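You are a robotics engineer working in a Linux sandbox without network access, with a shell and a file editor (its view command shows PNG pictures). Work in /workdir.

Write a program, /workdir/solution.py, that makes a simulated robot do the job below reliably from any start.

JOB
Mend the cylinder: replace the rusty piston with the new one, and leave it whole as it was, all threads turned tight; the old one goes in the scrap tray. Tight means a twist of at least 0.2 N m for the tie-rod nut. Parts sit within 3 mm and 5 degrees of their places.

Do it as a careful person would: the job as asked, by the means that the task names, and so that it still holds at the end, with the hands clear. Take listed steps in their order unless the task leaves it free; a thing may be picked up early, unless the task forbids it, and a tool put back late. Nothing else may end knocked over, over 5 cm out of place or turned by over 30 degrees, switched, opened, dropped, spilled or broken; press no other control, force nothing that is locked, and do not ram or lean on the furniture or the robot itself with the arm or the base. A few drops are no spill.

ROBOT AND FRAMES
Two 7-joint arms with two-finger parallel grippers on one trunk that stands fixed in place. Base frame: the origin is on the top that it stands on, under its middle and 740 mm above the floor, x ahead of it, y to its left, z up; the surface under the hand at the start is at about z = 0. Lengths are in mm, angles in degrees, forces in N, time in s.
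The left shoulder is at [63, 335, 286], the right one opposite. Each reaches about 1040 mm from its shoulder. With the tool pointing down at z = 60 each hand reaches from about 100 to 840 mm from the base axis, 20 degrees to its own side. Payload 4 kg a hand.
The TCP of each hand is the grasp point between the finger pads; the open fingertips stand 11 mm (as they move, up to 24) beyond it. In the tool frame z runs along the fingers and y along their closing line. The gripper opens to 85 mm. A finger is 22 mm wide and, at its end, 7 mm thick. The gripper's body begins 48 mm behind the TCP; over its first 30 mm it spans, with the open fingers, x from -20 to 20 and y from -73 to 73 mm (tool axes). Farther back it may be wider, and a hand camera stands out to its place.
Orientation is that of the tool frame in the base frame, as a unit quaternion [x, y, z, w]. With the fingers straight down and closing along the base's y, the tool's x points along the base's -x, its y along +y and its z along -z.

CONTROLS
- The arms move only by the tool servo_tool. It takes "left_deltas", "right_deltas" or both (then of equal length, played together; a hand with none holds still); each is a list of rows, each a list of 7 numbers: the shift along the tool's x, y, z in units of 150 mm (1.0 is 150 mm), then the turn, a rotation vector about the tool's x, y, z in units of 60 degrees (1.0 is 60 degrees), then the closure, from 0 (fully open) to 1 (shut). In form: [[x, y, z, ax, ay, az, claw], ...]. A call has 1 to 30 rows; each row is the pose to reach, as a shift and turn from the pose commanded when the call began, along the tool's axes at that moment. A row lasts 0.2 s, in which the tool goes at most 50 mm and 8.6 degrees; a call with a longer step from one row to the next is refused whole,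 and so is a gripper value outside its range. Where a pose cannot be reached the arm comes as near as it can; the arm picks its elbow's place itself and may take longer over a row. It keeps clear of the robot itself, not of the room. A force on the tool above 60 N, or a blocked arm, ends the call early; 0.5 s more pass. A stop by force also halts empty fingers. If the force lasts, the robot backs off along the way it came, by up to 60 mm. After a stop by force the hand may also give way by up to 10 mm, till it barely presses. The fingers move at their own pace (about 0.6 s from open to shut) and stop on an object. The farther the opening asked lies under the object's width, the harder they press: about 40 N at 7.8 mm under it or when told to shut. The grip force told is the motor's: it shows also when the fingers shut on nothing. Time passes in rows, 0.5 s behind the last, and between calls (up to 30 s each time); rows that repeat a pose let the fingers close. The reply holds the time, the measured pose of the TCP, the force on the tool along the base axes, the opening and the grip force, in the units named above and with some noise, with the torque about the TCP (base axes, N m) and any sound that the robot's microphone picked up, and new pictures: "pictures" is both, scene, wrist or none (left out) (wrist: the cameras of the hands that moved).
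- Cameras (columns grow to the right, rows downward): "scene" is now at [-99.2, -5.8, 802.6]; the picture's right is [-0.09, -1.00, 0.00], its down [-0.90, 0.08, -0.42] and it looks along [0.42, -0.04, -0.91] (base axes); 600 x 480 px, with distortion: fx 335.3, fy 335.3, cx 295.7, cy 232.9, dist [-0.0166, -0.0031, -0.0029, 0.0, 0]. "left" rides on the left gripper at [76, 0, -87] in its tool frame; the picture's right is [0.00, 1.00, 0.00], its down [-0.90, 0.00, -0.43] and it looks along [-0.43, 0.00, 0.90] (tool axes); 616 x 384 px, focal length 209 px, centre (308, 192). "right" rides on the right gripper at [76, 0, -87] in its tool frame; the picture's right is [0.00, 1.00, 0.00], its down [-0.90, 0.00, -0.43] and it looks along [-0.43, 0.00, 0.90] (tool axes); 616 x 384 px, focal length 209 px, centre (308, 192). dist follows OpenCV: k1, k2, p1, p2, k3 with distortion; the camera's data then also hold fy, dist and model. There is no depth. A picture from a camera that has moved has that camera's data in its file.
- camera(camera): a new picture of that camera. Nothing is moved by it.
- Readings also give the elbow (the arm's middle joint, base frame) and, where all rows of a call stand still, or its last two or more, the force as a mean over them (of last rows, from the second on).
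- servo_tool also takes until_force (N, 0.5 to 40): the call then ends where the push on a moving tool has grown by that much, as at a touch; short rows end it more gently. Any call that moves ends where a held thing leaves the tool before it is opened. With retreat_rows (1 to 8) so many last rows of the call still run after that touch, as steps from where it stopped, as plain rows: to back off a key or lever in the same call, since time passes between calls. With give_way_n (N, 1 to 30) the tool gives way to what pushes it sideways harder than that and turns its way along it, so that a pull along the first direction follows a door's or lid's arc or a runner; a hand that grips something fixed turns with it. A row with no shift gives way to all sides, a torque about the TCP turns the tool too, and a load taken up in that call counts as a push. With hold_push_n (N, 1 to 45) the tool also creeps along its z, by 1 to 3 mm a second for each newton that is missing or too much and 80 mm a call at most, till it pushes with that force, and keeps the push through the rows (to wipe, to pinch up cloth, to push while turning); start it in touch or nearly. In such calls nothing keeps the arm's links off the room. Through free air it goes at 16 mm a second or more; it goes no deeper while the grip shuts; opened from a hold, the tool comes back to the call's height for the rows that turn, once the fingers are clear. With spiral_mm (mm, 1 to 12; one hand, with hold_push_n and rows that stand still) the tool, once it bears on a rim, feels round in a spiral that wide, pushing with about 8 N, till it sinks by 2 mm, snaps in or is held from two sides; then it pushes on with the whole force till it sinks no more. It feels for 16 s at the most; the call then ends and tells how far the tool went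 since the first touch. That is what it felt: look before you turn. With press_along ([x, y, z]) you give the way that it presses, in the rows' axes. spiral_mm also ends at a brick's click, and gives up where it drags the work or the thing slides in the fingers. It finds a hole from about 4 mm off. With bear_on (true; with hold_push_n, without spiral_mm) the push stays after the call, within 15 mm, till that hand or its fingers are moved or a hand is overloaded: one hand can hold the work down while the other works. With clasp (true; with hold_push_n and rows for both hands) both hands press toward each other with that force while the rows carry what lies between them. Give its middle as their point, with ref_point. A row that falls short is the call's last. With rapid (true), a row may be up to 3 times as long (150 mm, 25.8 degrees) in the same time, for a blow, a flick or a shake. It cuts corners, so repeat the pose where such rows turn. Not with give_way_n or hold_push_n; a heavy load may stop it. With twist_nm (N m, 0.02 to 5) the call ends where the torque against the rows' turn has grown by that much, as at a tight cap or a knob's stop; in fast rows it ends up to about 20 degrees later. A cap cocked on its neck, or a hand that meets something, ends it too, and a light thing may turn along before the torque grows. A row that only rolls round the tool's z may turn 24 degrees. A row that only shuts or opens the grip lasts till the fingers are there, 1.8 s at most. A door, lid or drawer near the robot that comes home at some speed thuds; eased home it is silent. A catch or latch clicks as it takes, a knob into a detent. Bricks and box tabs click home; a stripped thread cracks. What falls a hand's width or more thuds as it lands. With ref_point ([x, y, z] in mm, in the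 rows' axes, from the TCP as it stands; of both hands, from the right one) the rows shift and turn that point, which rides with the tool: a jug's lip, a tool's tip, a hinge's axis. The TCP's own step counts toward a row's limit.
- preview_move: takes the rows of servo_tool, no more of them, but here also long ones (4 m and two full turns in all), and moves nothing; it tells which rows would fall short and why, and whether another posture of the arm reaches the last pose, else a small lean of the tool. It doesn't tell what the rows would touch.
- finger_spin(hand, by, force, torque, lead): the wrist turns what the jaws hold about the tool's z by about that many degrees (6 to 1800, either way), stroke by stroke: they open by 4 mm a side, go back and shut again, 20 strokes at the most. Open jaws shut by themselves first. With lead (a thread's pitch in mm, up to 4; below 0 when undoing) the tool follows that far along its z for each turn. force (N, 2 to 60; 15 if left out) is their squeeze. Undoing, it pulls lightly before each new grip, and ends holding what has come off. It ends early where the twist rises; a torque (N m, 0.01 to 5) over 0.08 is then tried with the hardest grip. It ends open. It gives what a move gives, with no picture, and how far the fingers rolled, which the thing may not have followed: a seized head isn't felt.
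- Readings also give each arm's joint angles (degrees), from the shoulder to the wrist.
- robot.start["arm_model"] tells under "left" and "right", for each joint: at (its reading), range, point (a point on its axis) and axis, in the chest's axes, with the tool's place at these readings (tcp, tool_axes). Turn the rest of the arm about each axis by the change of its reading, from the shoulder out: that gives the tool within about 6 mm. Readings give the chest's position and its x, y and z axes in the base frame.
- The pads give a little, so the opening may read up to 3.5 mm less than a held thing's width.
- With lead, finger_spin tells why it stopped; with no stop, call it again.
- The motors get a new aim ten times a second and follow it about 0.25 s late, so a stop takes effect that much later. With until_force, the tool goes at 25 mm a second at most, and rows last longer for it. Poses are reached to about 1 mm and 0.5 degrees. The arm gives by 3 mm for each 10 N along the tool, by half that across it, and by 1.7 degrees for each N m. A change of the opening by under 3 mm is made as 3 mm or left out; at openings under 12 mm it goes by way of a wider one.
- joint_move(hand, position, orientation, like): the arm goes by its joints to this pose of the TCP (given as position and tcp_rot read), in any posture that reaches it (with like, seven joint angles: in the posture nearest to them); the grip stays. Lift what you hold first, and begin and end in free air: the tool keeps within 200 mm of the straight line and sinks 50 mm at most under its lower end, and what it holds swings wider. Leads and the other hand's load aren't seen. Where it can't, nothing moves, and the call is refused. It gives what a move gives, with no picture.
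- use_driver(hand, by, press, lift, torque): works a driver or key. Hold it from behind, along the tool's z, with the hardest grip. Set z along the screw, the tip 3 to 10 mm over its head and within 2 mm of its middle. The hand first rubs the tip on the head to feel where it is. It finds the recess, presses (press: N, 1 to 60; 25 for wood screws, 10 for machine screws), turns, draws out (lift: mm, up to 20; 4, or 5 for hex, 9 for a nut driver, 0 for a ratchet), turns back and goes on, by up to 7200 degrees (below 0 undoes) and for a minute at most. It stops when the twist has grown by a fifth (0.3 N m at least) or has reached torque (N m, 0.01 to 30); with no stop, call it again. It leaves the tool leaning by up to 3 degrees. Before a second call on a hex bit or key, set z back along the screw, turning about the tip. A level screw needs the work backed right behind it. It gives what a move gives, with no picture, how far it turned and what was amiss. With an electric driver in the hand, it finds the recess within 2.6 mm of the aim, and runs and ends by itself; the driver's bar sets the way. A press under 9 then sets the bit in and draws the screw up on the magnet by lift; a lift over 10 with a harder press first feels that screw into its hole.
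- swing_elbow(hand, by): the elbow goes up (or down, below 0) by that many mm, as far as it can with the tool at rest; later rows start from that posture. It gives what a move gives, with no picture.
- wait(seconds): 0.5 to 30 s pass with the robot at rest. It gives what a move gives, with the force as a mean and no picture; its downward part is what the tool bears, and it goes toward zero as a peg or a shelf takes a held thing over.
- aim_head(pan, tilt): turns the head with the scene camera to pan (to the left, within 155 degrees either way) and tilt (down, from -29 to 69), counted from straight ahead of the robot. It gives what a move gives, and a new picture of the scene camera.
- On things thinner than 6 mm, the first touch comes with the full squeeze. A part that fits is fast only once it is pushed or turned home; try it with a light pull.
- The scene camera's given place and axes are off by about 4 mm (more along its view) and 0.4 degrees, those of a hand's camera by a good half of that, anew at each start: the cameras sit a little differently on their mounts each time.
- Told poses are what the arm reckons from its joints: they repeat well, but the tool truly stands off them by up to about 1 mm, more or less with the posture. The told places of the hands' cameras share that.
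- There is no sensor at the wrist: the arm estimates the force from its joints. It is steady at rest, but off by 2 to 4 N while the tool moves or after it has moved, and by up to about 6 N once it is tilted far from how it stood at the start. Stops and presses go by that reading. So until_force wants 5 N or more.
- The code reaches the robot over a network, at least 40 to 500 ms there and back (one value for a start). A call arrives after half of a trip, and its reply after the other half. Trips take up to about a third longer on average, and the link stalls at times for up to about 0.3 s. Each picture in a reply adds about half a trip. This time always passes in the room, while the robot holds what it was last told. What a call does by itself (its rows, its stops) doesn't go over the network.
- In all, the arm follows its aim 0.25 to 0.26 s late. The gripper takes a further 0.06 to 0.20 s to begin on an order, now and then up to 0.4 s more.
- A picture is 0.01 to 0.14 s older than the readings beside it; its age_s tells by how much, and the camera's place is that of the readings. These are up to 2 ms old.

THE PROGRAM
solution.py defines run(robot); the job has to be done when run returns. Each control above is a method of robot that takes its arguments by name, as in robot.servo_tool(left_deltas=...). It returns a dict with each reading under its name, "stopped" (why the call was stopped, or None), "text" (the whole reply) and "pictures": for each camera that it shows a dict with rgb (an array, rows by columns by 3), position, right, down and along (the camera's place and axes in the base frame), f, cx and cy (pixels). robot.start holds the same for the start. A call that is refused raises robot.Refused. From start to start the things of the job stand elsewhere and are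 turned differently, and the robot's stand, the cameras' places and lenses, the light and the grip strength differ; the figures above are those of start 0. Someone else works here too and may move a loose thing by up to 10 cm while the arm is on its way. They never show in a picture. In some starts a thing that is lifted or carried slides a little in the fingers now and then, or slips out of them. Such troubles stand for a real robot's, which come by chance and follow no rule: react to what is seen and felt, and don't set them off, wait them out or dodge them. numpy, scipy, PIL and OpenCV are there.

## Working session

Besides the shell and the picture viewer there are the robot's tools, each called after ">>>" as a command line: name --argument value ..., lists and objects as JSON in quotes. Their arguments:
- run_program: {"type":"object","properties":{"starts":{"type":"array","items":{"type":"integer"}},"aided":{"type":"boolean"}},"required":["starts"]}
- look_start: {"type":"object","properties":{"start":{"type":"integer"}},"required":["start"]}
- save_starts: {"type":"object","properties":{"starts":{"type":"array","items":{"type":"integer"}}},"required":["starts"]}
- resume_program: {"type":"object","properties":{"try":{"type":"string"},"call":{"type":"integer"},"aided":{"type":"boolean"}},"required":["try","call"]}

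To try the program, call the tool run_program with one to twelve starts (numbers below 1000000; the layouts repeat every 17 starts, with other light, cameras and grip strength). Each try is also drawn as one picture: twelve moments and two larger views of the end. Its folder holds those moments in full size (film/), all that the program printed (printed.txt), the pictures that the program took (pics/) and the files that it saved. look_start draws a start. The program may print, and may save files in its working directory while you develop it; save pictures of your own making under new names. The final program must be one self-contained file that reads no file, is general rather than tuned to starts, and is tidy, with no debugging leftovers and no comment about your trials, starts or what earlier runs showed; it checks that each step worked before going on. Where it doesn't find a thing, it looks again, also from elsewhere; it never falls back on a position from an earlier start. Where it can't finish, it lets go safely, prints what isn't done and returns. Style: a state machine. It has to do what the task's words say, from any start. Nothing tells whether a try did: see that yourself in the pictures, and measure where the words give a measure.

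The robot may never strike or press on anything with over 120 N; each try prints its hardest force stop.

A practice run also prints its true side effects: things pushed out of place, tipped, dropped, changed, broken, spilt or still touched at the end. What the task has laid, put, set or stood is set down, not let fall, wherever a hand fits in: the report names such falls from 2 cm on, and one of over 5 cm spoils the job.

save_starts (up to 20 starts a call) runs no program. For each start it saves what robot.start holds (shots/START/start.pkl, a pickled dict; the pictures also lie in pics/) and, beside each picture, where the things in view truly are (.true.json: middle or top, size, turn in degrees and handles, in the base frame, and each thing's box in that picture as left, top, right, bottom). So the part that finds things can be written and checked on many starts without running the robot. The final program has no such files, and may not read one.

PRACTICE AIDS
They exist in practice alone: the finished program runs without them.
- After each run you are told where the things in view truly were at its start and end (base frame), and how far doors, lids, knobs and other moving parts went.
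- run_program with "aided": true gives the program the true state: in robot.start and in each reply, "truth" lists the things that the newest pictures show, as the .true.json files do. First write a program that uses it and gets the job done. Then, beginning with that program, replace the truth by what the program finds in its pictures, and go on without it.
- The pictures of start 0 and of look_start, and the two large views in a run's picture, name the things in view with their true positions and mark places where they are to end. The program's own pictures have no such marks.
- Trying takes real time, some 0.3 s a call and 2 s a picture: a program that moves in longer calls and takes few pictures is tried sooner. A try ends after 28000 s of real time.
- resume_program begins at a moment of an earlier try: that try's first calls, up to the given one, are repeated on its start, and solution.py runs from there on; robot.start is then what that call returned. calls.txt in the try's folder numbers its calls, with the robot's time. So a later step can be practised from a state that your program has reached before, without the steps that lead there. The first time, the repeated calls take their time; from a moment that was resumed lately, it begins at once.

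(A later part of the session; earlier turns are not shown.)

>>> run_program --starts '[500,501,502,503,504,505,506,507,508,509,510,511]'

```text
start 500: the program ran to its end; ended at 1388 s after 636 calls; force stops 0; side effects: none; picture: runs/055_start500/film.png
truly, at the start (base frame, mm): new piston middle [299.0, -286.0, 50.0], turned 129.0 degrees; cylinder head middle [247.0, -111.0, 92.0], turned -90.0 degrees; tie-rod nut middle [223.0, -80.0, 108.0], turned -90.0 degrees; tie-rod nut middle [223.0, -142.0, 108.0], turned -90.0 degrees; tie-rod nut middle [285.0, -80.0, 108.0], turned -90.0 degrees; tie-rod nut middle [285.0, -142.0, 108.0], turned -90.0 degrees; rusty piston middle [254.0, -111.0, 80.0], turned -90.0 degrees; scrap tray top [227.0, 198.0, 4.0], turned -77.0 degrees; black solenoid middle [369.0, -371.0, 16.0], turned -93.0 degrees; cylinder leaflet middle [570.0, -114.0, 133.0], turned -91.0 degrees; scrap tray middle [227.0, 198.0, 15.0], turned -77.0 degrees; green solenoid middle [389.0, -491.0, 16.0], turned -99.0 degrees; stock carton middle [599.0, 206.0, 45.0], turned -91.0 degrees; stock carton middle [599.0, -428.0, 50.0], turned -89.0 degrees
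truly, at the end (base frame, mm): new piston middle [254.0, -111.0, 80.0], turned 169.0 degrees; cylinder head middle [247.0, -111.0, 92.0], turned -90.0 degrees; tie-rod nut middle [223.0, -80.0, 108.0], turned -78.0 degrees; tie-rod nut middle [223.0, -142.0, 108.0], turned -73.0 degrees; tie-rod nut middle [285.0, -80.0, 108.0], turned -94.0 degrees; tie-rod nut middle [285.0, -142.0, 108.0], turned -75.0 degrees; rusty piston middle [224.0, 187.0, 54.0], turned -66.0 degrees; scrap tray top [227.0, 198.0, 4.0], turned -77.0 degrees; green solenoid middle [389.0, -491.0, 16.0], turned -99.0 degrees; black solenoid middle [369.0, -371.0, 16.0], turned -93.0 degrees
fit_head: the head has slid in the fingers
The cylinder is mended.

start 501: the program ran to its end; ended at 1595 s after 753 calls; force stops 0; side effects: none; picture: runs/055_start501/film.png
truly, at the start (base frame, mm): new piston middle [242.0, -370.0, 50.0], turned 86.0 degrees; cylinder head middle [247.0, -161.0, 92.0], turned -90.0 degrees; tie-rod nut middle [223.0, -130.0, 108.0], turned -90.0 degrees; tie-rod nut middle [223.0, -192.0, 108.0], turned -90.0 degrees; tie-rod nut middle [285.0, -130.0, 108.0], turned -90.0 degrees; tie-rod nut middle [285.0, -192.0, 108.0], turned -90.0 degrees; rusty piston middle [254.0, -161.0, 80.0], turned -90.0 degrees; scrap tray top [180.0, 54.0, 4.0], turned -103.0 degrees; cylinder leaflet middle [548.0, -161.0, 133.0], turned -90.0 degrees; black solenoid middle [369.0, -421.0, 16.0], turned -93.0 degrees; green solenoid middle [389.0, -541.0, 16.0], turned -99.0 degrees; stock carton middle [599.0, -478.0, 50.0], turned -90.0 degrees; stock carton middle [599.0, -658.0, 65.0], turned -90.0 degrees; stock carton middle [599.0, 156.0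, 45.0], turned -91.0 degrees
truly, at the end (base frame, mm): new piston middle [254.0, -161.0, 80.0], turned 93.0 degrees; cylinder head middle [247.0, -161.0, 92.0], turned -91.0 degrees; tie-rod nut middle [223.0, -130.0, 108.0], turned -77.0 degrees; tie-rod nut middle [223.0, -192.0, 108.0], turned 88.0 degrees; tie-rod nut middle [285.0, -130.0, 108.0], turned -94.0 degrees; tie-rod nut middle [285.0, -192.0, 108.0], turned -86.0 degrees; rusty piston middle [180.0, 57.0, 54.0], turned -88.0 degrees; scrap tray top [180.0, 54.0, 4.0], turned -103.0 degrees; green solenoid middle [389.0, -541.0, 16.0], turned -99.0 degrees; black solenoid middle [369.0, -421.0, 16.0], turned -93.0 degrees
fit_head: the head is not where it was
fit_nut: the part has slipped out of the fingers
fit_nut: the arm falls short
The cylinder is mended.

start 502: the program ran to its end; ended at 1603 s after 682 calls; force stops 0; side effects: none; picture: runs/055_start502/film.png
truly, at the start (base frame, mm): new piston middle [359.0, -107.0, 50.0], turned 142.0 degrees; cylinder head middle [247.0, -211.0, 92.0], turned -90.0 degrees; tie-rod nut middle [223.0, -180.0, 108.0], turned -90.0 degrees; tie-rod nut middle [223.0, -242.0, 108.0], turned -90.0 degrees; tie-rod nut middle [285.0, -180.0, 108.0], turned -90.0 degrees; tie-rod nut middle [285.0, -242.0, 108.0], turned -90.0 degrees; rusty piston middle [254.0, -211.0, 80.0], turned -90.0 degrees; scrap tray top [165.0, 74.0, 4.0], turned -79.0 degrees; green solenoid middle [389.0, -591.0, 16.0], turned -99.0 degrees; black solenoid middle [369.0, -471.0, 16.0], turned -93.0 degrees; stock carton middle [599.0, -528.0, 50.0], turned -89.0 degrees; stock carton middle [599.0, -708.0, 65.0], turned -90.0 degrees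; cylinder leaflet middle [543.0, -212.0, 133.0], turned -92.0 degrees; stock carton middle [599.0, 106.0, 45.0], turned -91.0 degrees
truly, at the end (base frame, mm): new piston middle [254.0, -211.0, 80.0], turned 167.0 degrees; cylinder head middle [247.0, -211.0, 92.0], turned -90.0 degrees; tie-rod nut middle [223.0, -180.0, 108.0], turned 160.0 degrees; tie-rod nut middle [223.0, -242.0, 108.0], turned -151.0 degrees; tie-rod nut middle [285.0, -180.0, 108.0], turned -92.0 degrees; tie-rod nut middle [285.0, -242.0, 108.0], turned -159.0 degrees; rusty piston middle [157.0, 79.0, 54.0], turned -89.0 degrees; scrap tray top [165.0, 74.0, 4.0], turned -79.0 degrees; black solenoid middle [369.0, -471.0, 16.0], turned -93.0 degrees; green solenoid middle [389.0, -591.0, 16.0], turned -99.0 degrees
fit_head: the part has slipped out of the fingers
fit_head: the head is not where it was
The cylinder is mended.

start 503: the program ran to its end; ended at 1341 s after 610 calls; force stops 0; side effects: none; picture: runs/055_start503/film.png
truly, at the start (base frame, mm): new piston middle [137.0, -231.0, 50.0], turned 143.0 degrees; cylinder head middle [247.0, -11.0, 92.0], turned -90.0 degrees; tie-rod nut middle [223.0, 20.0, 108.0], turned -90.0 degrees; tie-rod nut middle [223.0, -42.0, 108.0], turned -90.0 degrees; tie-rod nut middle [285.0, 20.0, 108.0], turned -90.0 degrees; tie-rod nut middle [285.0, -42.0, 108.0], turned -90.0 degrees; rusty piston middle [254.0, -11.0, 80.0], turned -90.0 degrees; scrap tray top [259.0, 308.0, 4.0], turned -54.0 degrees; cylinder leaflet middle [548.0, -11.0, 133.0], turned -90.0 degrees; black solenoid middle [369.0, -271.0, 16.0], turned -93.0 degrees; stock carton middle [599.0, -328.0, 50.0], turned -90.0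 degrees; stock carton middle [599.0, 306.0, 45.0], turned -91.0 degrees; scrap tray middle [259.0, 308.0, 15.0], turned -54.0 degrees; green solenoid middle [389.0, -391.0, 16.0], turned -99.0 degrees; stock carton middle [599.0, 486.0, 60.0], turned -90.0 degrees
truly, at the end (base frame, mm): new piston middle [254.0, -11.0, 80.0], turned 158.0 degrees; cylinder head middle [247.0, -11.0, 92.0], turned -90.0 degrees; tie-rod nut middle [223.0, 20.0, 108.0], turned -78.0 degrees; tie-rod nut middle [223.0, -42.0, 108.0], turned -77.0 degrees; tie-rod nut middle [285.0, 20.0, 108.0], turned -94.0 degrees; tie-rod nut middle [285.0, -42.0, 108.0], turned -73.0 degrees; rusty piston middle [258.0, 299.0, 54.0], turned -76.0 degrees; scrap tray top [259.0, 308.0, 4.0], turned -54.0 degrees; green solenoid middle [389.0, -391.0, 16.0], turned -99.0 degrees
The cylinder is mended.

start 504: the program ran to its end; ended at 1421 s after 617 calls; force stops 0; side effects: none; picture: runs/055_start504/film.png
truly, at the start (base frame, mm): new piston middle [96.0, -223.0, 50.0], turned -8.0 degrees; cylinder head middle [247.0, -111.0, 92.0], turned -90.0 degrees; tie-rod nut middle [223.0, -80.0, 108.0], turned -90.0 degrees; tie-rod nut middle [223.0, -142.0, 108.0], turned -90.0 degrees; tie-rod nut middle [285.0, -80.0, 108.0], turned -90.0 degrees; tie-rod nut middle [285.0, -142.0, 108.0], turned -90.0 degrees; rusty piston middle [254.0, -111.0, 80.0], turned -90.0 degrees; scrap tray top [228.0, 234.0, 4.0], turned -105.0 degrees; cylinder leaflet middle [501.0, -111.0, 133.0], turned -89.0 degrees; black solenoid middle [369.0, -371.0, 16.0], turned -93.0 degrees; stock carton middle [599.0, 206.0, 45.0], turned -91.0 degrees; stock carton middle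 [599.0, -428.0, 50.0], turned -90.0 degrees; green solenoid middle [389.0, -491.0, 16.0], turned -99.0 degrees
truly, at the end (base frame, mm): new piston middle [254.0, -111.0, 80.0], turned 8.0 degrees; cylinder head middle [247.0, -111.0, 92.0], turned -90.0 degrees; tie-rod nut middle [223.0, -80.0, 108.0], turned -119.0 degrees; tie-rod nut middle [223.0, -142.0, 108.0], turned -73.0 degrees; tie-rod nut middle [285.0, -80.0, 108.0], turned -84.0 degrees; tie-rod nut middle [285.0, -142.0, 108.0], turned -75.0 degrees; rusty piston middle [220.0, 232.0, 54.0], turned -65.0 degrees; scrap tray top [228.0, 234.0, 4.0], turned -105.0 degrees; green solenoid middle [389.0, -491.0, 16.0], turned -99.0 degrees; black solenoid middle [369.0, -371.0, 16.0], turned -93.0 degrees
The cylinder is mended.

start 505: the program ran to its end; ended at 1519 s after 619 calls; force stops 0; side effects: none; picture: runs/055_start505/film.png
truly, at the start (base frame, mm): new piston middle [287.0, -173.0, 50.0], turned 52.0 degrees; cylinder head middle [247.0, -11.0, 92.0], turned -90.0 degrees; tie-rod nut middle [223.0, 20.0, 108.0], turned -90.0 degrees; tie-rod nut middle [223.0, -42.0, 108.0], turned -90.0 degrees; tie-rod nut middle [285.0, 20.0, 108.0], turned -90.0 degrees; tie-rod nut middle [285.0, -42.0, 108.0], turned -90.0 degrees; rusty piston middle [254.0, -11.0, 80.0], turned -90.0 degrees; scrap tray top [297.0, 215.0, 4.0], turned -74.0 degrees; stock carton middle [599.0, -328.0, 50.0], turned -89.0 degrees; cylinder leaflet middle [548.0, -11.0, 133.0], turned -90.0 degrees; black solenoid middle [369.0, -271.0, 16.0], turned -93.0 degrees; scrap tray middle [297.0, 215.0, 15.0], turned -74.0 degrees; green solenoid middle [389.0, -391.0, 16.0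], turned -99.0 degrees; stock carton middle [599.0, 306.0, 45.0], turned -91.0 degrees; stock carton middle [599.0, -508.0, 65.0], turned -90.0 degrees; stock carton middle [599.0, 486.0, 60.0], turned -89.0 degrees
truly, at the end (base frame, mm): new piston middle [254.0, -11.0, 80.0], turned 97.0 degrees; cylinder head middle [247.0, -10.0, 92.0], turned -90.0 degrees; tie-rod nut middle [223.0, 20.0, 108.0], turned -83.0 degrees; tie-rod nut middle [223.0, -42.0, 108.0], turned -76.0 degrees; tie-rod nut middle [285.0, 20.0, 108.0], turned -92.0 degrees; tie-rod nut middle [285.0, -42.0, 108.0], turned 82.0 degrees; rusty piston middle [294.0, 209.0, 54.0], turned -57.0 degrees; scrap tray top [297.0, 215.0, 4.0], turned -74.0 degrees; green solenoid middle [389.0, -391.0, 16.0], turned -99.0 degrees
The cylinder is mended.

start 506: the program ran to its end; ended at 1624 s after 611 calls; force stops 0; side effects: none; picture: runs/055_start506/film.png
truly, at the start (base frame, mm): new piston middle [215.0, -356.0, 50.0], turned -142.0 degrees; cylinder head middle [197.0, -161.0, 92.0], turned -90.0 degrees; tie-rod nut middle [173.0, -130.0, 108.0], turned -90.0 degrees; tie-rod nut middle [173.0, -192.0, 108.0], turned -90.0 degrees; tie-rod nut middle [235.0, -130.0, 108.0], turned -90.0 degrees; tie-rod nut middle [235.0, -192.0, 108.0], turned -90.0 degrees; rusty piston middle [204.0, -161.0, 80.0], turned -90.0 degrees; scrap tray top [163.0, 67.0, 4.0], turned -99.0 degrees; cylinder leaflet middle [404.0, -161.0, 133.0], turned -90.0 degrees; stock carton middle [549.0, 156.0, 45.0], turned -91.0 degrees; green solenoid middle [339.0, -541.0, 16.0], turned -99.0 degrees; black solenoid middle [319.0, -421.0, 16.0], turned -93.0 degrees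; stock carton middle [549.0, -478.0, 50.0], turned -89.0 degrees; stock carton middle [549.0, -658.0, 65.0], turned -90.0 degrees
truly, at the end (base frame, mm): new piston middle [204.0, -161.0, 80.0], turned -137.0 degrees; cylinder head middle [197.0, -161.0, 92.0], turned -91.0 degrees; tie-rod nut middle [173.0, -130.0, 108.0], turned -77.0 degrees; tie-rod nut middle [173.0, -192.0, 108.0], turned -79.0 degrees; tie-rod nut middle [235.0, -130.0, 108.0], turned -172.0 degrees; tie-rod nut middle [235.0, -192.0, 108.0], turned -34.0 degrees; rusty piston middle [154.0, 66.0, 54.0], turned -86.0 degrees; scrap tray top [163.0, 67.0, 4.0], turned -99.0 degrees; green solenoid middle [339.0, -541.0, 16.0], turned -99.0 degrees; black solenoid middle [319.0, -421.0, 16.0], turned -93.0 degrees; stock carton middle [549.0, -658.0, 65.0], turned -90.0 degrees; stock carton middle [549.0, -478.0, 50.0], turned -89.0 degrees
The cylinder is mended.

start 507: the program ran to its end; ended at 1415 s after 614 calls; force stops 0; side effects: none; picture: runs/055_start507/film.png
truly, at the start (base frame, mm): new piston middle [242.0, -249.0, 50.0], turned -32.0 degrees; cylinder head middle [247.0, -111.0, 92.0], turned -90.0 degrees; tie-rod nut middle [223.0, -80.0, 108.0], turned -90.0 degrees; tie-rod nut middle [223.0, -142.0, 108.0], turned -90.0 degrees; tie-rod nut middle [285.0, -80.0, 108.0], turned -90.0 degrees; tie-rod nut middle [285.0, -142.0, 108.0], turned -90.0 degrees; rusty piston middle [254.0, -111.0, 80.0], turned -90.0 degrees; scrap tray top [238.0, 159.0, 4.0], turned -91.0 degrees; cylinder leaflet middle [526.0, -111.0, 133.0], turned -92.0 degrees; stock carton middle [599.0, 206.0, 45.0], turned -91.0 degrees; stock carton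 middle [599.0, -428.0, 50.0], turned -90.0 degrees; green solenoid middle [389.0, -491.0, 16.0], turned -99.0 degrees; stock carton middle [599.0, -608.0, 65.0], turned -90.0 degrees; black solenoid middle [369.0, -371.0, 16.0], turned -93.0 degrees; stock carton middle [599.0, 386.0, 60.0], turned -90.0 degrees; scrap tray middle [238.0, 159.0, 15.0], turned -91.0 degrees
truly, at the end (base frame, mm): new piston middle [254.0, -111.0, 80.0], turned -26.0 degrees; cylinder head middle [247.0, -111.0, 92.0], turned -90.0 degrees; tie-rod nut middle [223.0, -80.0, 108.0], turned -80.0 degrees; tie-rod nut middle [223.0, -142.0, 108.0], turned -78.0 degrees; tie-rod nut middle [285.0, -80.0, 108.0], turned 143.0 degrees; tie-rod nut middle [285.0, -142.0, 108.0], turned -117.0 degrees; rusty piston middle [233.0, 150.0, 54.0], turned -70.0 degrees; scrap tray top [238.0, 159.0, 4.0], turned -91.0 degrees; green solenoid middle [389.0, -491.0, 16.0], turned -99.0 degrees; black solenoid middle [369.0, -371.0, 16.0], turned -93.0 degrees
The cylinder is mended.

start 508: the program ran to its end; ended at 1368 s after 616 calls; force stops 0; side effects: none; picture: runs/055_start508/film.png
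truly, at the start (base frame, mm): new piston middle [71.0, -134.0, 50.0], turned 11.0 degrees; cylinder head middle [197.0, -11.0, 92.0], turned -90.0 degrees; tie-rod nut middle [173.0, 20.0, 108.0], turned -90.0 degrees; tie-rod nut middle [173.0, -42.0, 108.0], turned -90.0 degrees; tie-rod nut middle [235.0, 20.0, 108.0], turned -90.0 degrees; tie-rod nut middle [235.0, -42.0, 108.0], turned -90.0 degrees; rusty piston middle [204.0, -11.0, 80.0], turned -90.0 degrees; scrap tray top [239.0, 324.0, 4.0], turned -115.0 degrees; stock carton middle [549.0, 306.0, 45.0], turned -91.0 degrees; cylinder leaflet middle [517.0, -11.0, 133.0], turned -88.0 degrees; stock carton middle [549.0, 486.0, 60.0], turned -90.0 degrees; black solenoid middle [319.0, -271.0, 16.0], turned -93.0 degrees; scrap tray middle [239.0, 324.0, 15.0], turned -115.0 degrees; stock carton middle [549.0, -328.0, 50.0], turned -90.0 degrees
truly, at the end (base frame, mm): new piston middle [204.0, -11.0, 80.0], turned 33.0 degrees; cylinder head middle [197.0, -11.0, 92.0], turned -90.0 degrees; tie-rod nut middle [173.0, 20.0, 108.0], turned -74.0 degrees; tie-rod nut middle [173.0, -42.0, 108.0], turned -76.0 degrees; tie-rod nut middle [235.0, 20.0, 108.0], turned -98.0 degrees; tie-rod nut middle [235.0, -42.0, 108.0], turned -78.0 degrees; rusty piston middle [230.0, 315.0, 54.0], turned -28.0 degrees; scrap tray top [239.0, 324.0, 4.0], turned -115.0 degrees; green solenoid middle [339.0, -391.0, 16.0], turned -99.0 degrees; stock carton middle [549.0, -508.0, 65.0], turned -90.0 degrees; stock carton middle [549.0, 486.0, 60.0], turned -90.0 degrees
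The cylinder is mended.

start 509: the program ran to its end; ended at 1546 s after 617 calls; force stops 0; side effects: none; picture: runs/055_start509/film.png
truly, at the start (base frame, mm): new piston middle [266.0, -208.0, 50.0], turned -2.0 degrees; cylinder head middle [247.0, -11.0, 92.0], turned -90.0 degrees; tie-rod nut middle [223.0, 20.0, 108.0], turned -90.0 degrees; tie-rod nut middle [223.0, -42.0, 108.0], turned -90.0 degrees; tie-rod nut middle [285.0, 20.0, 108.0], turned -90.0 degrees; tie-rod nut middle [285.0, -42.0, 108.0], turned -90.0 degrees; rusty piston middle [254.0, -11.0, 80.0], turned -90.0 degrees; scrap tray top [237.0, 244.0, 4.0], turned -109.0 degrees; cylinder leaflet middle [553.0, -12.0, 133.0], turned -89.0 degrees; black solenoid middle [369.0, -271.0, 16.0], turned -93.0 degrees; stock carton middle [599.0, -328.0, 50.0], turned -90.0 degrees; green solenoid middle [389.0, -391.0, 16.0], turned -99.0 degrees; scrap tray middle [237.0, 244.0, 15.0], turned -109.0 degrees
truly, at the end (base frame, mm): new piston middle [254.0, -11.0, 80.0], turned 25.0 degrees; cylinder head middle [247.0, -11.0, 92.0], turned -91.0 degrees; tie-rod nut middle [223.0, 20.0, 108.0], turned -80.0 degrees; tie-rod nut middle [223.0, -42.0, 108.0], turned -79.0 degrees; tie-rod nut middle [285.0, 20.0, 108.0], turned -99.0 degrees; tie-rod nut middle [285.0, -42.0, 108.0], turned -78.0 degrees; rusty piston middle [234.0, 242.0, 54.0], turned -76.0 degrees; scrap tray top [237.0, 244.0, 4.0], turned -109.0 degrees; green solenoid middle [389.0, -391.0, 16.0], turned -99.0 degrees
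The cylinder is mended.

start 510: the program ran to its end; ended at 1502 s after 620 calls; force stops 0; side effects: none; picture: runs/055_start510/film.png
truly, at the start (base frame, mm): new piston middle [184.0, -280.0, 50.0], turned 142.0 degrees; cylinder head middle [247.0, -111.0, 92.0], turned -90.0 degrees; tie-rod nut middle [223.0, -80.0, 108.0], turned -90.0 degrees; tie-rod nut middle [223.0, -142.0, 108.0], turned -90.0 degrees; tie-rod nut middle [285.0, -80.0, 108.0], turned -90.0 degrees; tie-rod nut middle [285.0, -142.0, 108.0], turned -90.0 degrees; rusty piston middle [254.0, -111.0, 80.0], turned -90.0 degrees; scrap tray top [224.0, 152.0, 4.0], turned -62.0 degrees; cylinder leaflet middle [582.0, -112.0, 133.0], turned -93.0 degrees; stock carton middle [599.0, 206.0, 45.0], turned -91.0 degrees; black solenoid middle [369.0, -371.0, 16.0], turned -93.0 degrees; green solenoid middle [389.0, -491.0, 16.0], turned -99.0 degrees; stock carton middle [599.0, -428.0, 50.0], turned -90.0 degrees
truly, at the end (base frame, mm): new piston middle [254.0, -111.0, 80.0], turned 154.0 degrees; cylinder head middle [247.0, -110.0, 92.0], turned -90.0 degrees; tie-rod nut middle [223.0, -80.0, 108.0], turned -82.0 degrees; tie-rod nut middle [223.0, -142.0, 108.0], turned -81.0 degrees; tie-rod nut middle [285.0, -80.0, 108.0], turned -101.0 degrees; tie-rod nut middle [285.0, -142.0, 108.0], turned -119.0 degrees; rusty piston middle [215.0, 148.0, 54.0], turned -73.0 degrees; scrap tray top [224.0, 152.0, 4.0], turned -62.0 degrees; green solenoid middle [389.0, -491.0, 16.0], turned -99.0 degrees; black solenoid middle [369.0, -371.0, 16.0], turned -93.0 degrees
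The cylinder is mended.

start 511: the program ran to its end; ended at 1431 s after 667 calls; force stops 0; side effects: none; picture: runs/055_start511/film.png
truly, at the start (base frame, mm): new piston middle [242.0, -326.0, 50.0], turned 109.0 degrees; cylinder head middle [247.0, -161.0, 92.0], turned -90.0 degrees; tie-rod nut middle [223.0, -130.0, 108.0], turned -90.0 degrees; tie-rod nut middle [223.0, -192.0, 108.0], turned -90.0 degrees; tie-rod nut middle [285.0, -130.0, 108.0], turned -90.0 degrees; tie-rod nut middle [285.0, -192.0, 108.0], turned -90.0 degrees; rusty piston middle [254.0, -161.0, 80.0], turned -90.0 degrees; scrap tray top [265.0, 108.0, 4.0], turned -105.0 degrees; cylinder leaflet middle [548.0, -161.0, 133.0], turned -90.0 degrees; black solenoid middle [369.0, -421.0, 16.0], turned -93.0 degrees; green solenoid middle [389.0, -541.0, 16.0], turned -99.0 degrees; stock carton middle [599.0, -478.0, 50.0], turned -89.0 degrees; stock carton middle [599.0, -658.0, 65.0], turned -90.0 degrees; stock carton middle [599.0, 156.0, 45.0], turned -91.0 degrees
truly, at the end (base frame, mm): new piston middle [254.0, -161.0, 80.0], turned 116.0 degrees; cylinder head middle [246.0, -160.0, 92.0], turned -90.0 degrees; tie-rod nut middle [223.0, -130.0, 108.0], turned 81.0 degrees; tie-rod nut middle [223.0, -192.0, 108.0], turned -36.0 degrees; tie-rod nut middle [285.0, -130.0, 108.0], turned 25.0 degrees; tie-rod nut middle [285.0, -192.0, 108.0], turned -78.0 degrees; rusty piston middle [253.0, 107.0, 54.0], turned -71.0 degrees; scrap tray top [265.0, 108.0, 4.0], turned -105.0 degrees; green solenoid middle [389.0, -541.0, 16.0], turned -99.0 degrees; black solenoid middle [369.0, -421.0, 16.0], turned -93.0 degrees
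fit_piston: the new piston has slid in the fingers
fit_piston: the new piston has slid in the fingers
The cylinder is mended.
```

>>> run_program --starts '[512,513,514,515,516,523,529,532]'

```text
start 512: the program ran to its end; ended at 2468 s after 893 calls; force stops 0; side effects: none; picture: runs/056_start512/film.png
truly, at the start (base frame, mm): new piston middle [171.0, 392.0, 50.0], turned 16.0 degrees; cylinder head middle [153.0, 211.0, 92.0], turned 90.0 degrees; tie-rod nut middle [177.0, 180.0, 108.0], turned 90.0 degrees; tie-rod nut middle [177.0, 242.0, 108.0], turned 90.0 degrees; tie-rod nut middle [115.0, 180.0, 108.0], turned 90.0 degrees; tie-rod nut middle [115.0, 242.0, 108.0], turned 90.0 degrees; rusty piston middle [146.0, 211.0, 80.0], turned 90.0 degrees; scrap tray top [183.0, -94.0, 4.0], turned 54.0 degrees; scrap tray middle [183.0, -94.0, 15.0], turned 54.0 degrees
truly, at the end (base frame, mm): new piston middle [146.0, 212.0, 80.0], turned -68.0 degrees; cylinder head middle [154.0, 212.0, 92.0], turned 90.0 degrees; tie-rod nut middle [177.0, 180.0, 108.0], turned -176.0 degrees; tie-rod nut middle [177.0, 242.0, 108.0], turned 172.0 degrees; tie-rod nut middle [115.0, 180.0, 108.0], turned 139.0 degrees; tie-rod nut middle [115.0, 242.0, 108.0], turned 166.0 degrees; rusty piston middle [178.0, -93.0, 54.0], turned 70.0 degrees; scrap tray top [183.0, -94.0, 4.0], turned 54.0 degrees
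The cylinder is mended.

start 513: the program ran to its end; ended at 1396 s after 610 calls; force stops 0; side effects: none; picture: runs/056_start513/film.png
truly, at the start (base frame, mm): new piston middle [384.0, 25.0, 50.0], turned -171.0 degrees; cylinder head middle [247.0, 39.0, 92.0], turned -90.0 degrees; tie-rod nut middle [223.0, 70.0, 108.0], turned -90.0 degrees; tie-rod nut middle [223.0, 8.0, 108.0], turned -90.0 degrees; tie-rod nut middle [285.0, 70.0, 108.0], turned -90.0 degrees; tie-rod nut middle [285.0, 8.0, 108.0], turned -90.0 degrees; rusty piston middle [254.0, 39.0, 80.0], turned -90.0 degrees; scrap tray top [274.0, 376.0, 4.0], turned -127.0 degrees; cylinder leaflet middle [541.0, 40.0, 133.0], turned -89.0 degrees; stock carton middle [599.0, -278.0, 50.0], turned -90.0 degrees; black solenoid middle [369.0, -221.0, 16.0], turned -93.0 degrees; stock carton middle [599.0, 356.0, 45.0], turned -91.0 degrees; scrap tray middle [274.0, 376.0, 15.0], turned -127.0 degrees; green solenoid middle [389.0, -341.0, 16.0], turned -99.0 degrees; stock carton middle [599.0, 536.0, 60.0], turned -90.0 degrees; stock carton middle [599.0, -458.0, 65.0], turned -90.0 degrees
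truly, at the end (base frame, mm): new piston middle [254.0, 39.0, 80.0], turned -117.0 degrees; cylinder head middle [247.0, 39.0, 92.0], turned -91.0 degrees; tie-rod nut middle [223.0, 70.0, 108.0], turned -79.0 degrees; tie-rod nut middle [223.0, 8.0, 108.0], turned -116.0 degrees; tie-rod nut middle [285.0, 70.0, 108.0], turned -133.0 degrees; tie-rod nut middle [285.0, 8.0, 108.0], turned -121.0 degrees; rusty piston middle [270.0, 370.0, 54.0], turned 121.0 degrees; scrap tray top [274.0, 376.0, 4.0], turned -127.0 degrees; scrap tray middle [274.0, 376.0, 15.0], turned -127.0 degrees; green solenoid middle [389.0, -341.0, 16.0], turned -99.0 degrees
The cylinder is mended.

start 514: the program ran to its end; ended at 1386 s after 624 calls; force stops 0; side effects: none; picture: runs/056_start514/film.png
truly, at the start (base frame, mm): new piston middle [368.0, -108.0, 50.0], turned -109.0 degrees; cylinder head middle [247.0, -111.0, 92.0], turned -90.0 degrees; tie-rod nut middle [223.0, -80.0, 108.0], turned -90.0 degrees; tie-rod nut middle [223.0, -142.0, 108.0], turned -90.0 degrees; tie-rod nut middle [285.0, -80.0, 108.0], turned -90.0 degrees; tie-rod nut middle [285.0, -142.0, 108.0], turned -90.0 degrees; rusty piston middle [254.0, -111.0, 80.0], turned -90.0 degrees; scrap tray top [193.0, 120.0, 4.0], turned -126.0 degrees; stock carton middle [599.0, 206.0, 45.0], turned -91.0 degrees; cylinder leaflet middle [573.0, -111.0, 133.0], turned -87.0 degrees; black solenoid middle [369.0, -371.0, 16.0], turned -93.0 degrees; scrap tray middle [193.0, 120.0, 15.0], turned -126.0 degrees; green solenoid middle [389.0, -491.0, 16.0], turned -99.0 degrees; stock carton middle [599.0, 386.0, 60.0], turned -90.0 degrees; stock carton middle [599.0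, -428.0, 50.0], turned -90.0 degrees
truly, at the end (base frame, mm): new piston middle [254.0, -111.0, 80.0], turned -161.0 degrees; cylinder head middle [247.0, -111.0, 92.0], turned -90.0 degrees; tie-rod nut middle [223.0, -80.0, 108.0], turned -78.0 degrees; tie-rod nut middle [223.0, -142.0, 108.0], turned -73.0 degrees; tie-rod nut middle [285.0, -80.0, 108.0], turned -97.0 degrees; tie-rod nut middle [285.0, -142.0, 108.0], turned -80.0 degrees; rusty piston middle [190.0, 113.0, 54.0], turned -83.0 degrees; scrap tray top [193.0, 120.0, 4.0], turned -126.0 degrees; green solenoid middle [389.0, -491.0, 16.0], turned -99.0 degrees; black solenoid middle [369.0, -371.0, 16.0], turned -93.0 degrees
The cylinder is mended.

start 515: the program ran to its end; ended at 1421 s after 605 calls; force stops 0; side effects: none; picture: runs/056_start515/film.png
truly, at the start (base frame, mm): new piston middle [356.0, -35.0, 50.0], turned 1.0 degrees; cylinder head middle [247.0, -161.0, 92.0], turned -90.0 degrees; tie-rod nut middle [223.0, -130.0, 108.0], turned -90.0 degrees; tie-rod nut middle [223.0, -192.0, 108.0], turned -90.0 degrees; tie-rod nut middle [285.0, -130.0, 108.0], turned -90.0 degrees; tie-rod nut middle [285.0, -192.0, 108.0], turned -90.0 degrees; rusty piston middle [254.0, -161.0, 80.0], turned -90.0 degrees; scrap tray top [185.0, 169.0, 4.0], turned -90.0 degrees; stock carton middle [599.0, 156.0, 45.0], turned -91.0 degrees; cylinder leaflet middle [529.0, -160.0, 133.0], turned -92.0 degrees; stock carton middle [599.0, 336.0, 60.0], turned -90.0 degrees; black solenoid middle [369.0, -421.0, 16.0], turned -93.0 degrees
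truly, at the end (base frame, mm): new piston middle [254.0, -161.0, 80.0], turned -42.0 degrees; cylinder head middle [247.0, -161.0, 92.0], turned -90.0 degrees; tie-rod nut middle [223.0, -130.0, 108.0], turned -79.0 degrees; tie-rod nut middle [223.0, -192.0, 108.0], turned -31.0 degrees; tie-rod nut middle [285.0, -130.0, 108.0], turned -90.0 degrees; tie-rod nut middle [285.0, -192.0, 108.0], turned -78.0 degrees; rusty piston middle [188.0, 166.0, 54.0], turned -55.0 degrees; scrap tray top [185.0, 169.0, 4.0], turned -90.0 degrees; green solenoid middle [389.0, -541.0, 16.0], turned -99.0 degrees; black solenoid middle [369.0, -421.0, 16.0], turned -93.0 degrees
The cylinder is mended.

start 516: the program ran to its end; ended at 1667 s after 739 calls; force stops 0; side effects: none; picture: runs/056_start516/film.png
truly, at the start (base frame, mm): new piston middle [108.0, -124.0, 50.0], turned 68.0 degrees; cylinder head middle [197.0, 39.0, 92.0], turned -90.0 degrees; tie-rod nut middle [173.0, 70.0, 108.0], turned -90.0 degrees; tie-rod nut middle [173.0, 8.0, 108.0], turned -90.0 degrees; tie-rod nut middle [235.0, 70.0, 108.0], turned -90.0 degrees; tie-rod nut middle [235.0, 8.0, 108.0], turned -90.0 degrees; rusty piston middle [204.0, 39.0, 80.0], turned -90.0 degrees; scrap tray top [220.0, 299.0, 4.0], turned -96.0 degrees; stock carton middle [549.0, 536.0, 60.0], turned -90.0 degrees; stock carton middle [549.0, 356.0, 45.0], turned -91.0 degrees; cylinder leaflet middle [511.0, 39.0, 133.0], turned -92.0 degrees; black solenoid middle [319.0, -221.0, 16.0], turned -93.0 degrees; stock carton middle [549.0, -278.0, 50.0], turned -90.0 degrees; scrap tray middle [220.0, 299.0, 15.0], turned -96.0 degrees; green solenoid middle [339.0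, -341.0, 16.0], turned -99.0 degrees
truly, at the end (base frame, mm): new piston middle [204.0, 39.0, 80.0], turned -22.0 degrees; cylinder head middle [196.0, 39.0, 92.0], turned -90.0 degrees; tie-rod nut middle [173.0, 70.0, 108.0], turned -37.0 degrees; tie-rod nut middle [173.0, 8.0, 108.0], turned -71.0 degrees; tie-rod nut middle [235.0, 70.0, 108.0], turned -121.0 degrees; tie-rod nut middle [235.0, 8.0, 108.0], turned -9.0 degrees; rusty piston middle [211.0, 294.0, 54.0], turned -82.0 degrees; scrap tray top [220.0, 299.0, 4.0], turned -96.0 degrees; stock carton middle [549.0, 536.0, 60.0], turned -90.0 degrees; green solenoid middle [339.0, -341.0, 16.0], turned -99.0 degrees; stock carton middle [549.0, -458.0, 65.0], turned -90.0 degrees; valve cartridge middle [277.0, -797.0, 44.0], turned -90.0 degrees
fit_piston: the new piston has slid in the fingers
fit_nut: the part has slipped out of the fingers
The cylinder is mended.

start 523: the program ran to its end; ended at 1427 s after 664 calls; force stops 0; side effects: none; picture: runs/056_start523/film.png
truly, at the start (base frame, mm): new piston middle [215.0, -356.0, 50.0], turned -142.0 degrees; cylinder head middle [197.0, -161.0, 92.0], turned -90.0 degrees; tie-rod nut middle [173.0, -130.0, 108.0], turned -90.0 degrees; tie-rod nut middle [173.0, -192.0, 108.0], turned -90.0 degrees; tie-rod nut middle [235.0, -130.0, 108.0], turned -90.0 degrees; tie-rod nut middle [235.0, -192.0, 108.0], turned -90.0 degrees; rusty piston middle [204.0, -161.0, 80.0], turned -90.0 degrees; scrap tray top [163.0, 67.0, 4.0], turned -99.0 degrees; cylinder leaflet middle [404.0, -161.0, 133.0], turned -90.0 degrees; green solenoid middle [339.0, -541.0, 16.0], turned -99.0 degrees; black solenoid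 middle [319.0, -421.0, 16.0], turned -93.0 degrees; stock carton middle [549.0, -478.0, 50.0], turned -90.0 degrees; stock carton middle [549.0, -658.0, 65.0], turned -90.0 degrees; stock carton middle [549.0, 156.0, 45.0], turned -91.0 degrees
truly, at the end (base frame, mm): new piston middle [204.0, -160.0, 80.0], turned 72.0 degrees; cylinder head middle [197.0, -161.0, 92.0], turned -90.0 degrees; tie-rod nut middle [173.0, -130.0, 108.0], turned -39.0 degrees; tie-rod nut middle [173.0, -192.0, 108.0], turned -36.0 degrees; tie-rod nut middle [235.0, -130.0, 108.0], turned -137.0 degrees; tie-rod nut middle [235.0, -192.0, 108.0], turned 43.0 degrees; rusty piston middle [157.0, 66.0, 54.0], turned -86.0 degrees; scrap tray top [163.0, 67.0, 4.0], turned -99.0 degrees; green solenoid middle [339.0, -541.0, 16.0], turned -99.0 degrees; black solenoid middle [319.0, -421.0, 16.0], turned -93.0 degrees; stock carton middle [549.0, -658.0, 65.0], turned -90.0 degrees; stock carton middle [549.0, -478.0, 50.0], turned -90.0 degrees
fit_piston: the new piston has slid in the fingers
fit_head: the part has slipped out of the fingers
The cylinder is mended.

start 529: the program ran to its end; ended at 2209 s after 918 calls; force stops 0; side effects: none; picture: runs/056_start529/film.png
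truly, at the start (base frame, mm): new piston middle [171.0, 392.0, 50.0], turned 16.0 degrees; cylinder head middle [153.0, 211.0, 92.0], turned 90.0 degrees; tie-rod nut middle [177.0, 180.0, 108.0], turned 90.0 degrees; tie-rod nut middle [177.0, 242.0, 108.0], turned 90.0 degrees; tie-rod nut middle [115.0, 180.0, 108.0], turned 90.0 degrees; tie-rod nut middle [115.0, 242.0, 108.0], turned 90.0 degrees; rusty piston middle [146.0, 211.0, 80.0], turned 90.0 degrees; scrap tray top [183.0, -94.0, 4.0], turned 54.0 degrees; scrap tray middle [183.0, -94.0, 15.0], turned 54.0 degrees
truly, at the end (base frame, mm): new piston middle [146.0, 212.0, 80.0], turned -67.0 degrees; cylinder head middle [153.0, 212.0, 92.0], turned 90.0 degrees; tie-rod nut middle [177.0, 180.0, 108.0], turned 136.0 degrees; tie-rod nut middle [177.0, 242.0, 108.0], turned 55.0 degrees; tie-rod nut middle [115.0, 180.0, 108.0], turned 135.0 degrees; tie-rod nut middle [115.0, 242.0, 108.0], turned 165.0 degrees; rusty piston middle [182.0, -92.0, 54.0], turned 70.0 degrees; scrap tray top [183.0, -94.0, 4.0], turned 54.0 degrees
fit_nut: the nut has slid in the fingers
The cylinder is mended.

start 532: the program ran to its end; ended at 1443 s after 657 calls; force stops 0; side effects: none; picture: runs/056_start532/film.png
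truly, at the start (base frame, mm): new piston middle [356.0, -35.0, 50.0], turned 1.0 degrees; cylinder head middle [247.0, -161.0, 92.0], turned -90.0 degrees; tie-rod nut middle [223.0, -130.0, 108.0], turned -90.0 degrees; tie-rod nut middle [223.0, -192.0, 108.0], turned -90.0 degrees; tie-rod nut middle [285.0, -130.0, 108.0], turned -90.0 degrees; tie-rod nut middle [285.0, -192.0, 108.0], turned -90.0 degrees; rusty piston middle [254.0, -161.0, 80.0], turned -90.0 degrees; scrap tray top [185.0, 169.0, 4.0], turned -90.0 degrees; black solenoid middle [369.0, -421.0, 16.0], turned -93.0 degrees; cylinder leaflet middle [529.0, -160.0, 133.0], turned -92.0 degrees; stock carton middle [599.0, -478.0, 50.0], turned -89.0 degrees; green solenoid middle [389.0, -541.0, 16.0], turned -99.0 degrees; stock carton middle [599.0, 156.0, 45.0], turned -91.0 degrees; stock carton middle [599.0, -658.0, 65.0], turned -90.0 degrees; stock carton middle [599.0, 336.0, 60.0], turned -89.0 degrees
truly, at the end (base frame, mm): new piston middle [254.0, -161.0, 80.0], turned -42.0 degrees; cylinder head middle [247.0, -161.0, 92.0], turned -90.0 degrees; tie-rod nut middle [223.0, -130.0, 108.0], turned -78.0 degrees; tie-rod nut middle [223.0, -192.0, 108.0], turned -111.0 degrees; tie-rod nut middle [285.0, -130.0, 108.0], turned -93.0 degrees; tie-rod nut middle [285.0, -192.0, 108.0], turned -80.0 degrees; rusty piston middle [185.0, 171.0, 54.0], turned -55.0 degrees; scrap tray top [185.0, 169.0, 4.0], turned -90.0 degrees; green solenoid middle [389.0, -541.0, 16.0], turned -99.0 degrees; black solenoid middle [369.0, -421.0, 16.0], turned -93.0 degrees
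fit_head: the head is not where it was
The cylinder is mended.
```

View /workdir/runs/056_start523/film.png

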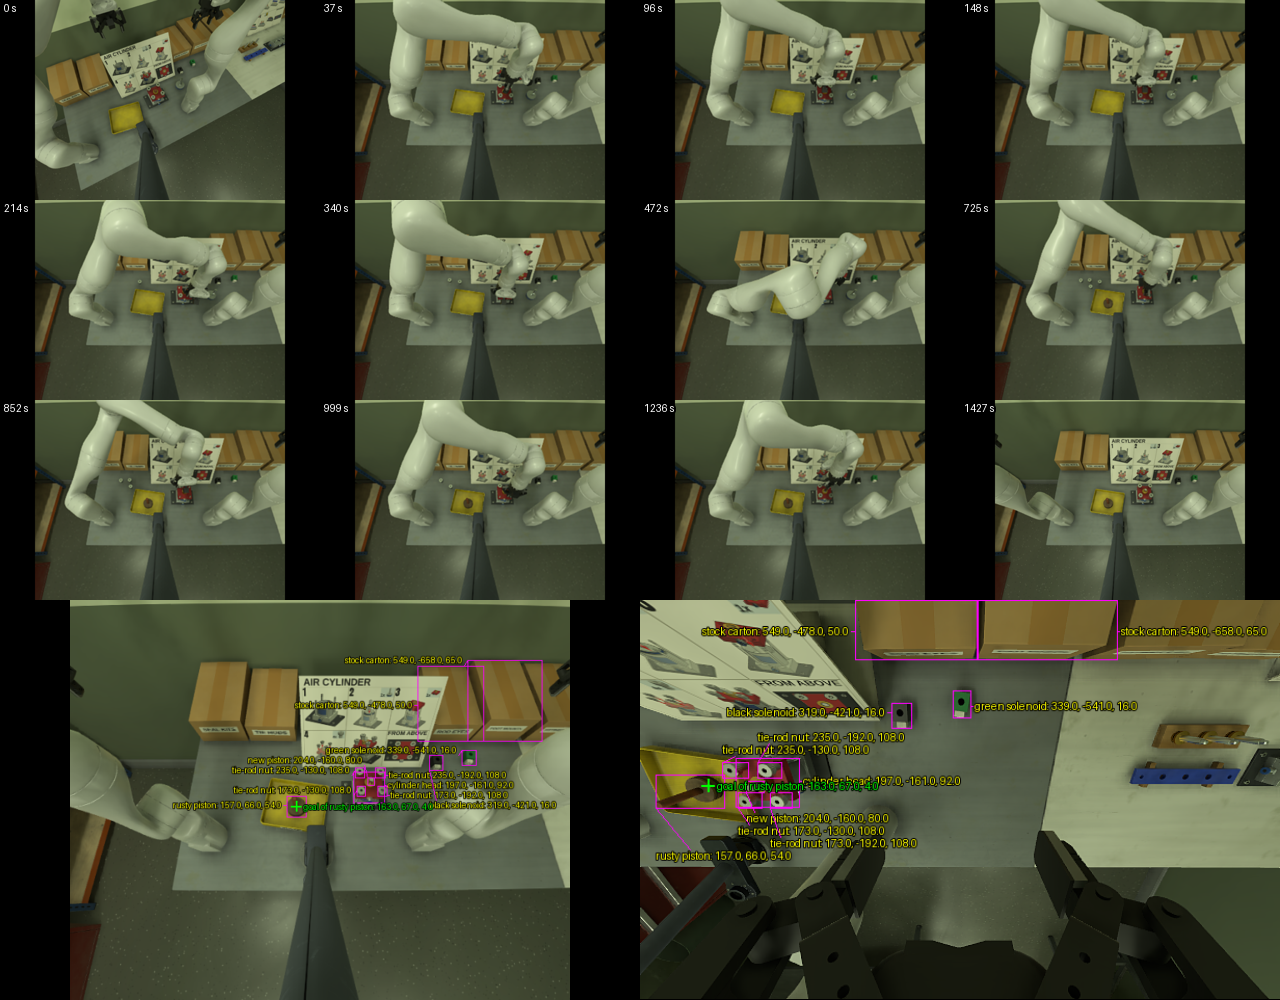

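```bash
cd /workdir; md5sum solution.py runs/056_start523/solution.py runs/055_start500/solution.py; grep -nE "note\(|truth|open\(|pickle" solution.py; for r in runs/05[56]_*; do t=$(grep -v mended $r/printed.txt | tr '\n' '|'); [ -n "$t" ] && echo "$r $t"; done; grep -n "#" solution.py | grep -v -- "-----" | sed -E 's/^([0-9]+):.*#/\1 #/' | cut -c1-110 | head -40
```

```text
cc5e41eb65d75066159f5f147d44f891  solution.py
cc5e41eb65d75066159f5f147d44f891  runs/056_start523/solution.py
cc5e41eb65d75066159f5f147d44f891  runs/055_start500/solution.py
runs/055_start500 fit_head: the head has slid in the fingers|
runs/055_start501 fit_head: the head is not where it was|fit_nut: the part has slipped out of the fingers|fit_nut: the arm falls short|
runs/055_start502 fit_head: the part has slipped out of the fingers|fit_head: the head is not where it was|
runs/055_start511 fit_piston: the new piston has slid in the fingers|fit_piston: the new piston has slid in the fingers|
runs/056_start516 fit_piston: the new piston has slid in the fingers|fit_nut: the part has slipped out of the fingers|
runs/056_start523 fit_piston: the new piston has slid in the fingers|fit_head: the part has slipped out of the fingers|
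runs/056_start529 fit_nut: the nut has slid in the fingers|
runs/056_start532 fit_head: the head is not where it was|
22 # of its outline from above
24 # where it is gripped
25 # height at which it is gripped
26 # z of its foot when it is fitted
27 # its round sections, as (from, to, radius)
28 # radius of the hole through them
29 # angles off the upright at which it tends to come to rest
30 # heights at which it is gripped to be stood up again, the best first
31 # by which the hand can stand it up, the best first
32 # the levels between which it can lodge on the cylinder
41 # The head when it is upside down: it is taken by its port, and swings down from there as it is lifted.
50 # from the TCP to the part of the pads that holds things
51 # and from there to the tips of the shut fingers
53 # as columns of (place, radius, top)
54 # between a hand and the rest of the robot
56 # for standing a part up
58 # level of a carried part's foot
59 # level of the empty hand's pads
60 # place of the left hand when it is out of the way
61 # opening with which the hand's camera looks round
62 # of the things on the bench
63 # turn of a nut from its seat to the end of the thread
64 # turn off its seat within which a nut may already be tight
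65 # N m that a nut has to withstand: more than is asked, as the reading is noisy
869 # found, but not upright or out of the way
878 # where it is, or was last
879 # the level on which it rests
880 # the bearing of the head's port
881 # of its axis off the upright, toward the bearing side
885 # how often it has been searched for since it was last in the hand
886 # it has not been set down since it slipped
896 # of the hand that turns it, between the headings low and high
899 # how far it is turned off its seat
900 # how often it has been found tight since it went back on
975 # the arm that is at work, and the one that does the fitting
979 # the room kept for the head on the bench
980 # spots where a part could not be put down
981 # places where a fallen part could not be gripped
983 # steps, and failed ones, since the job last got on
984 # varies the grasps while it does not
```

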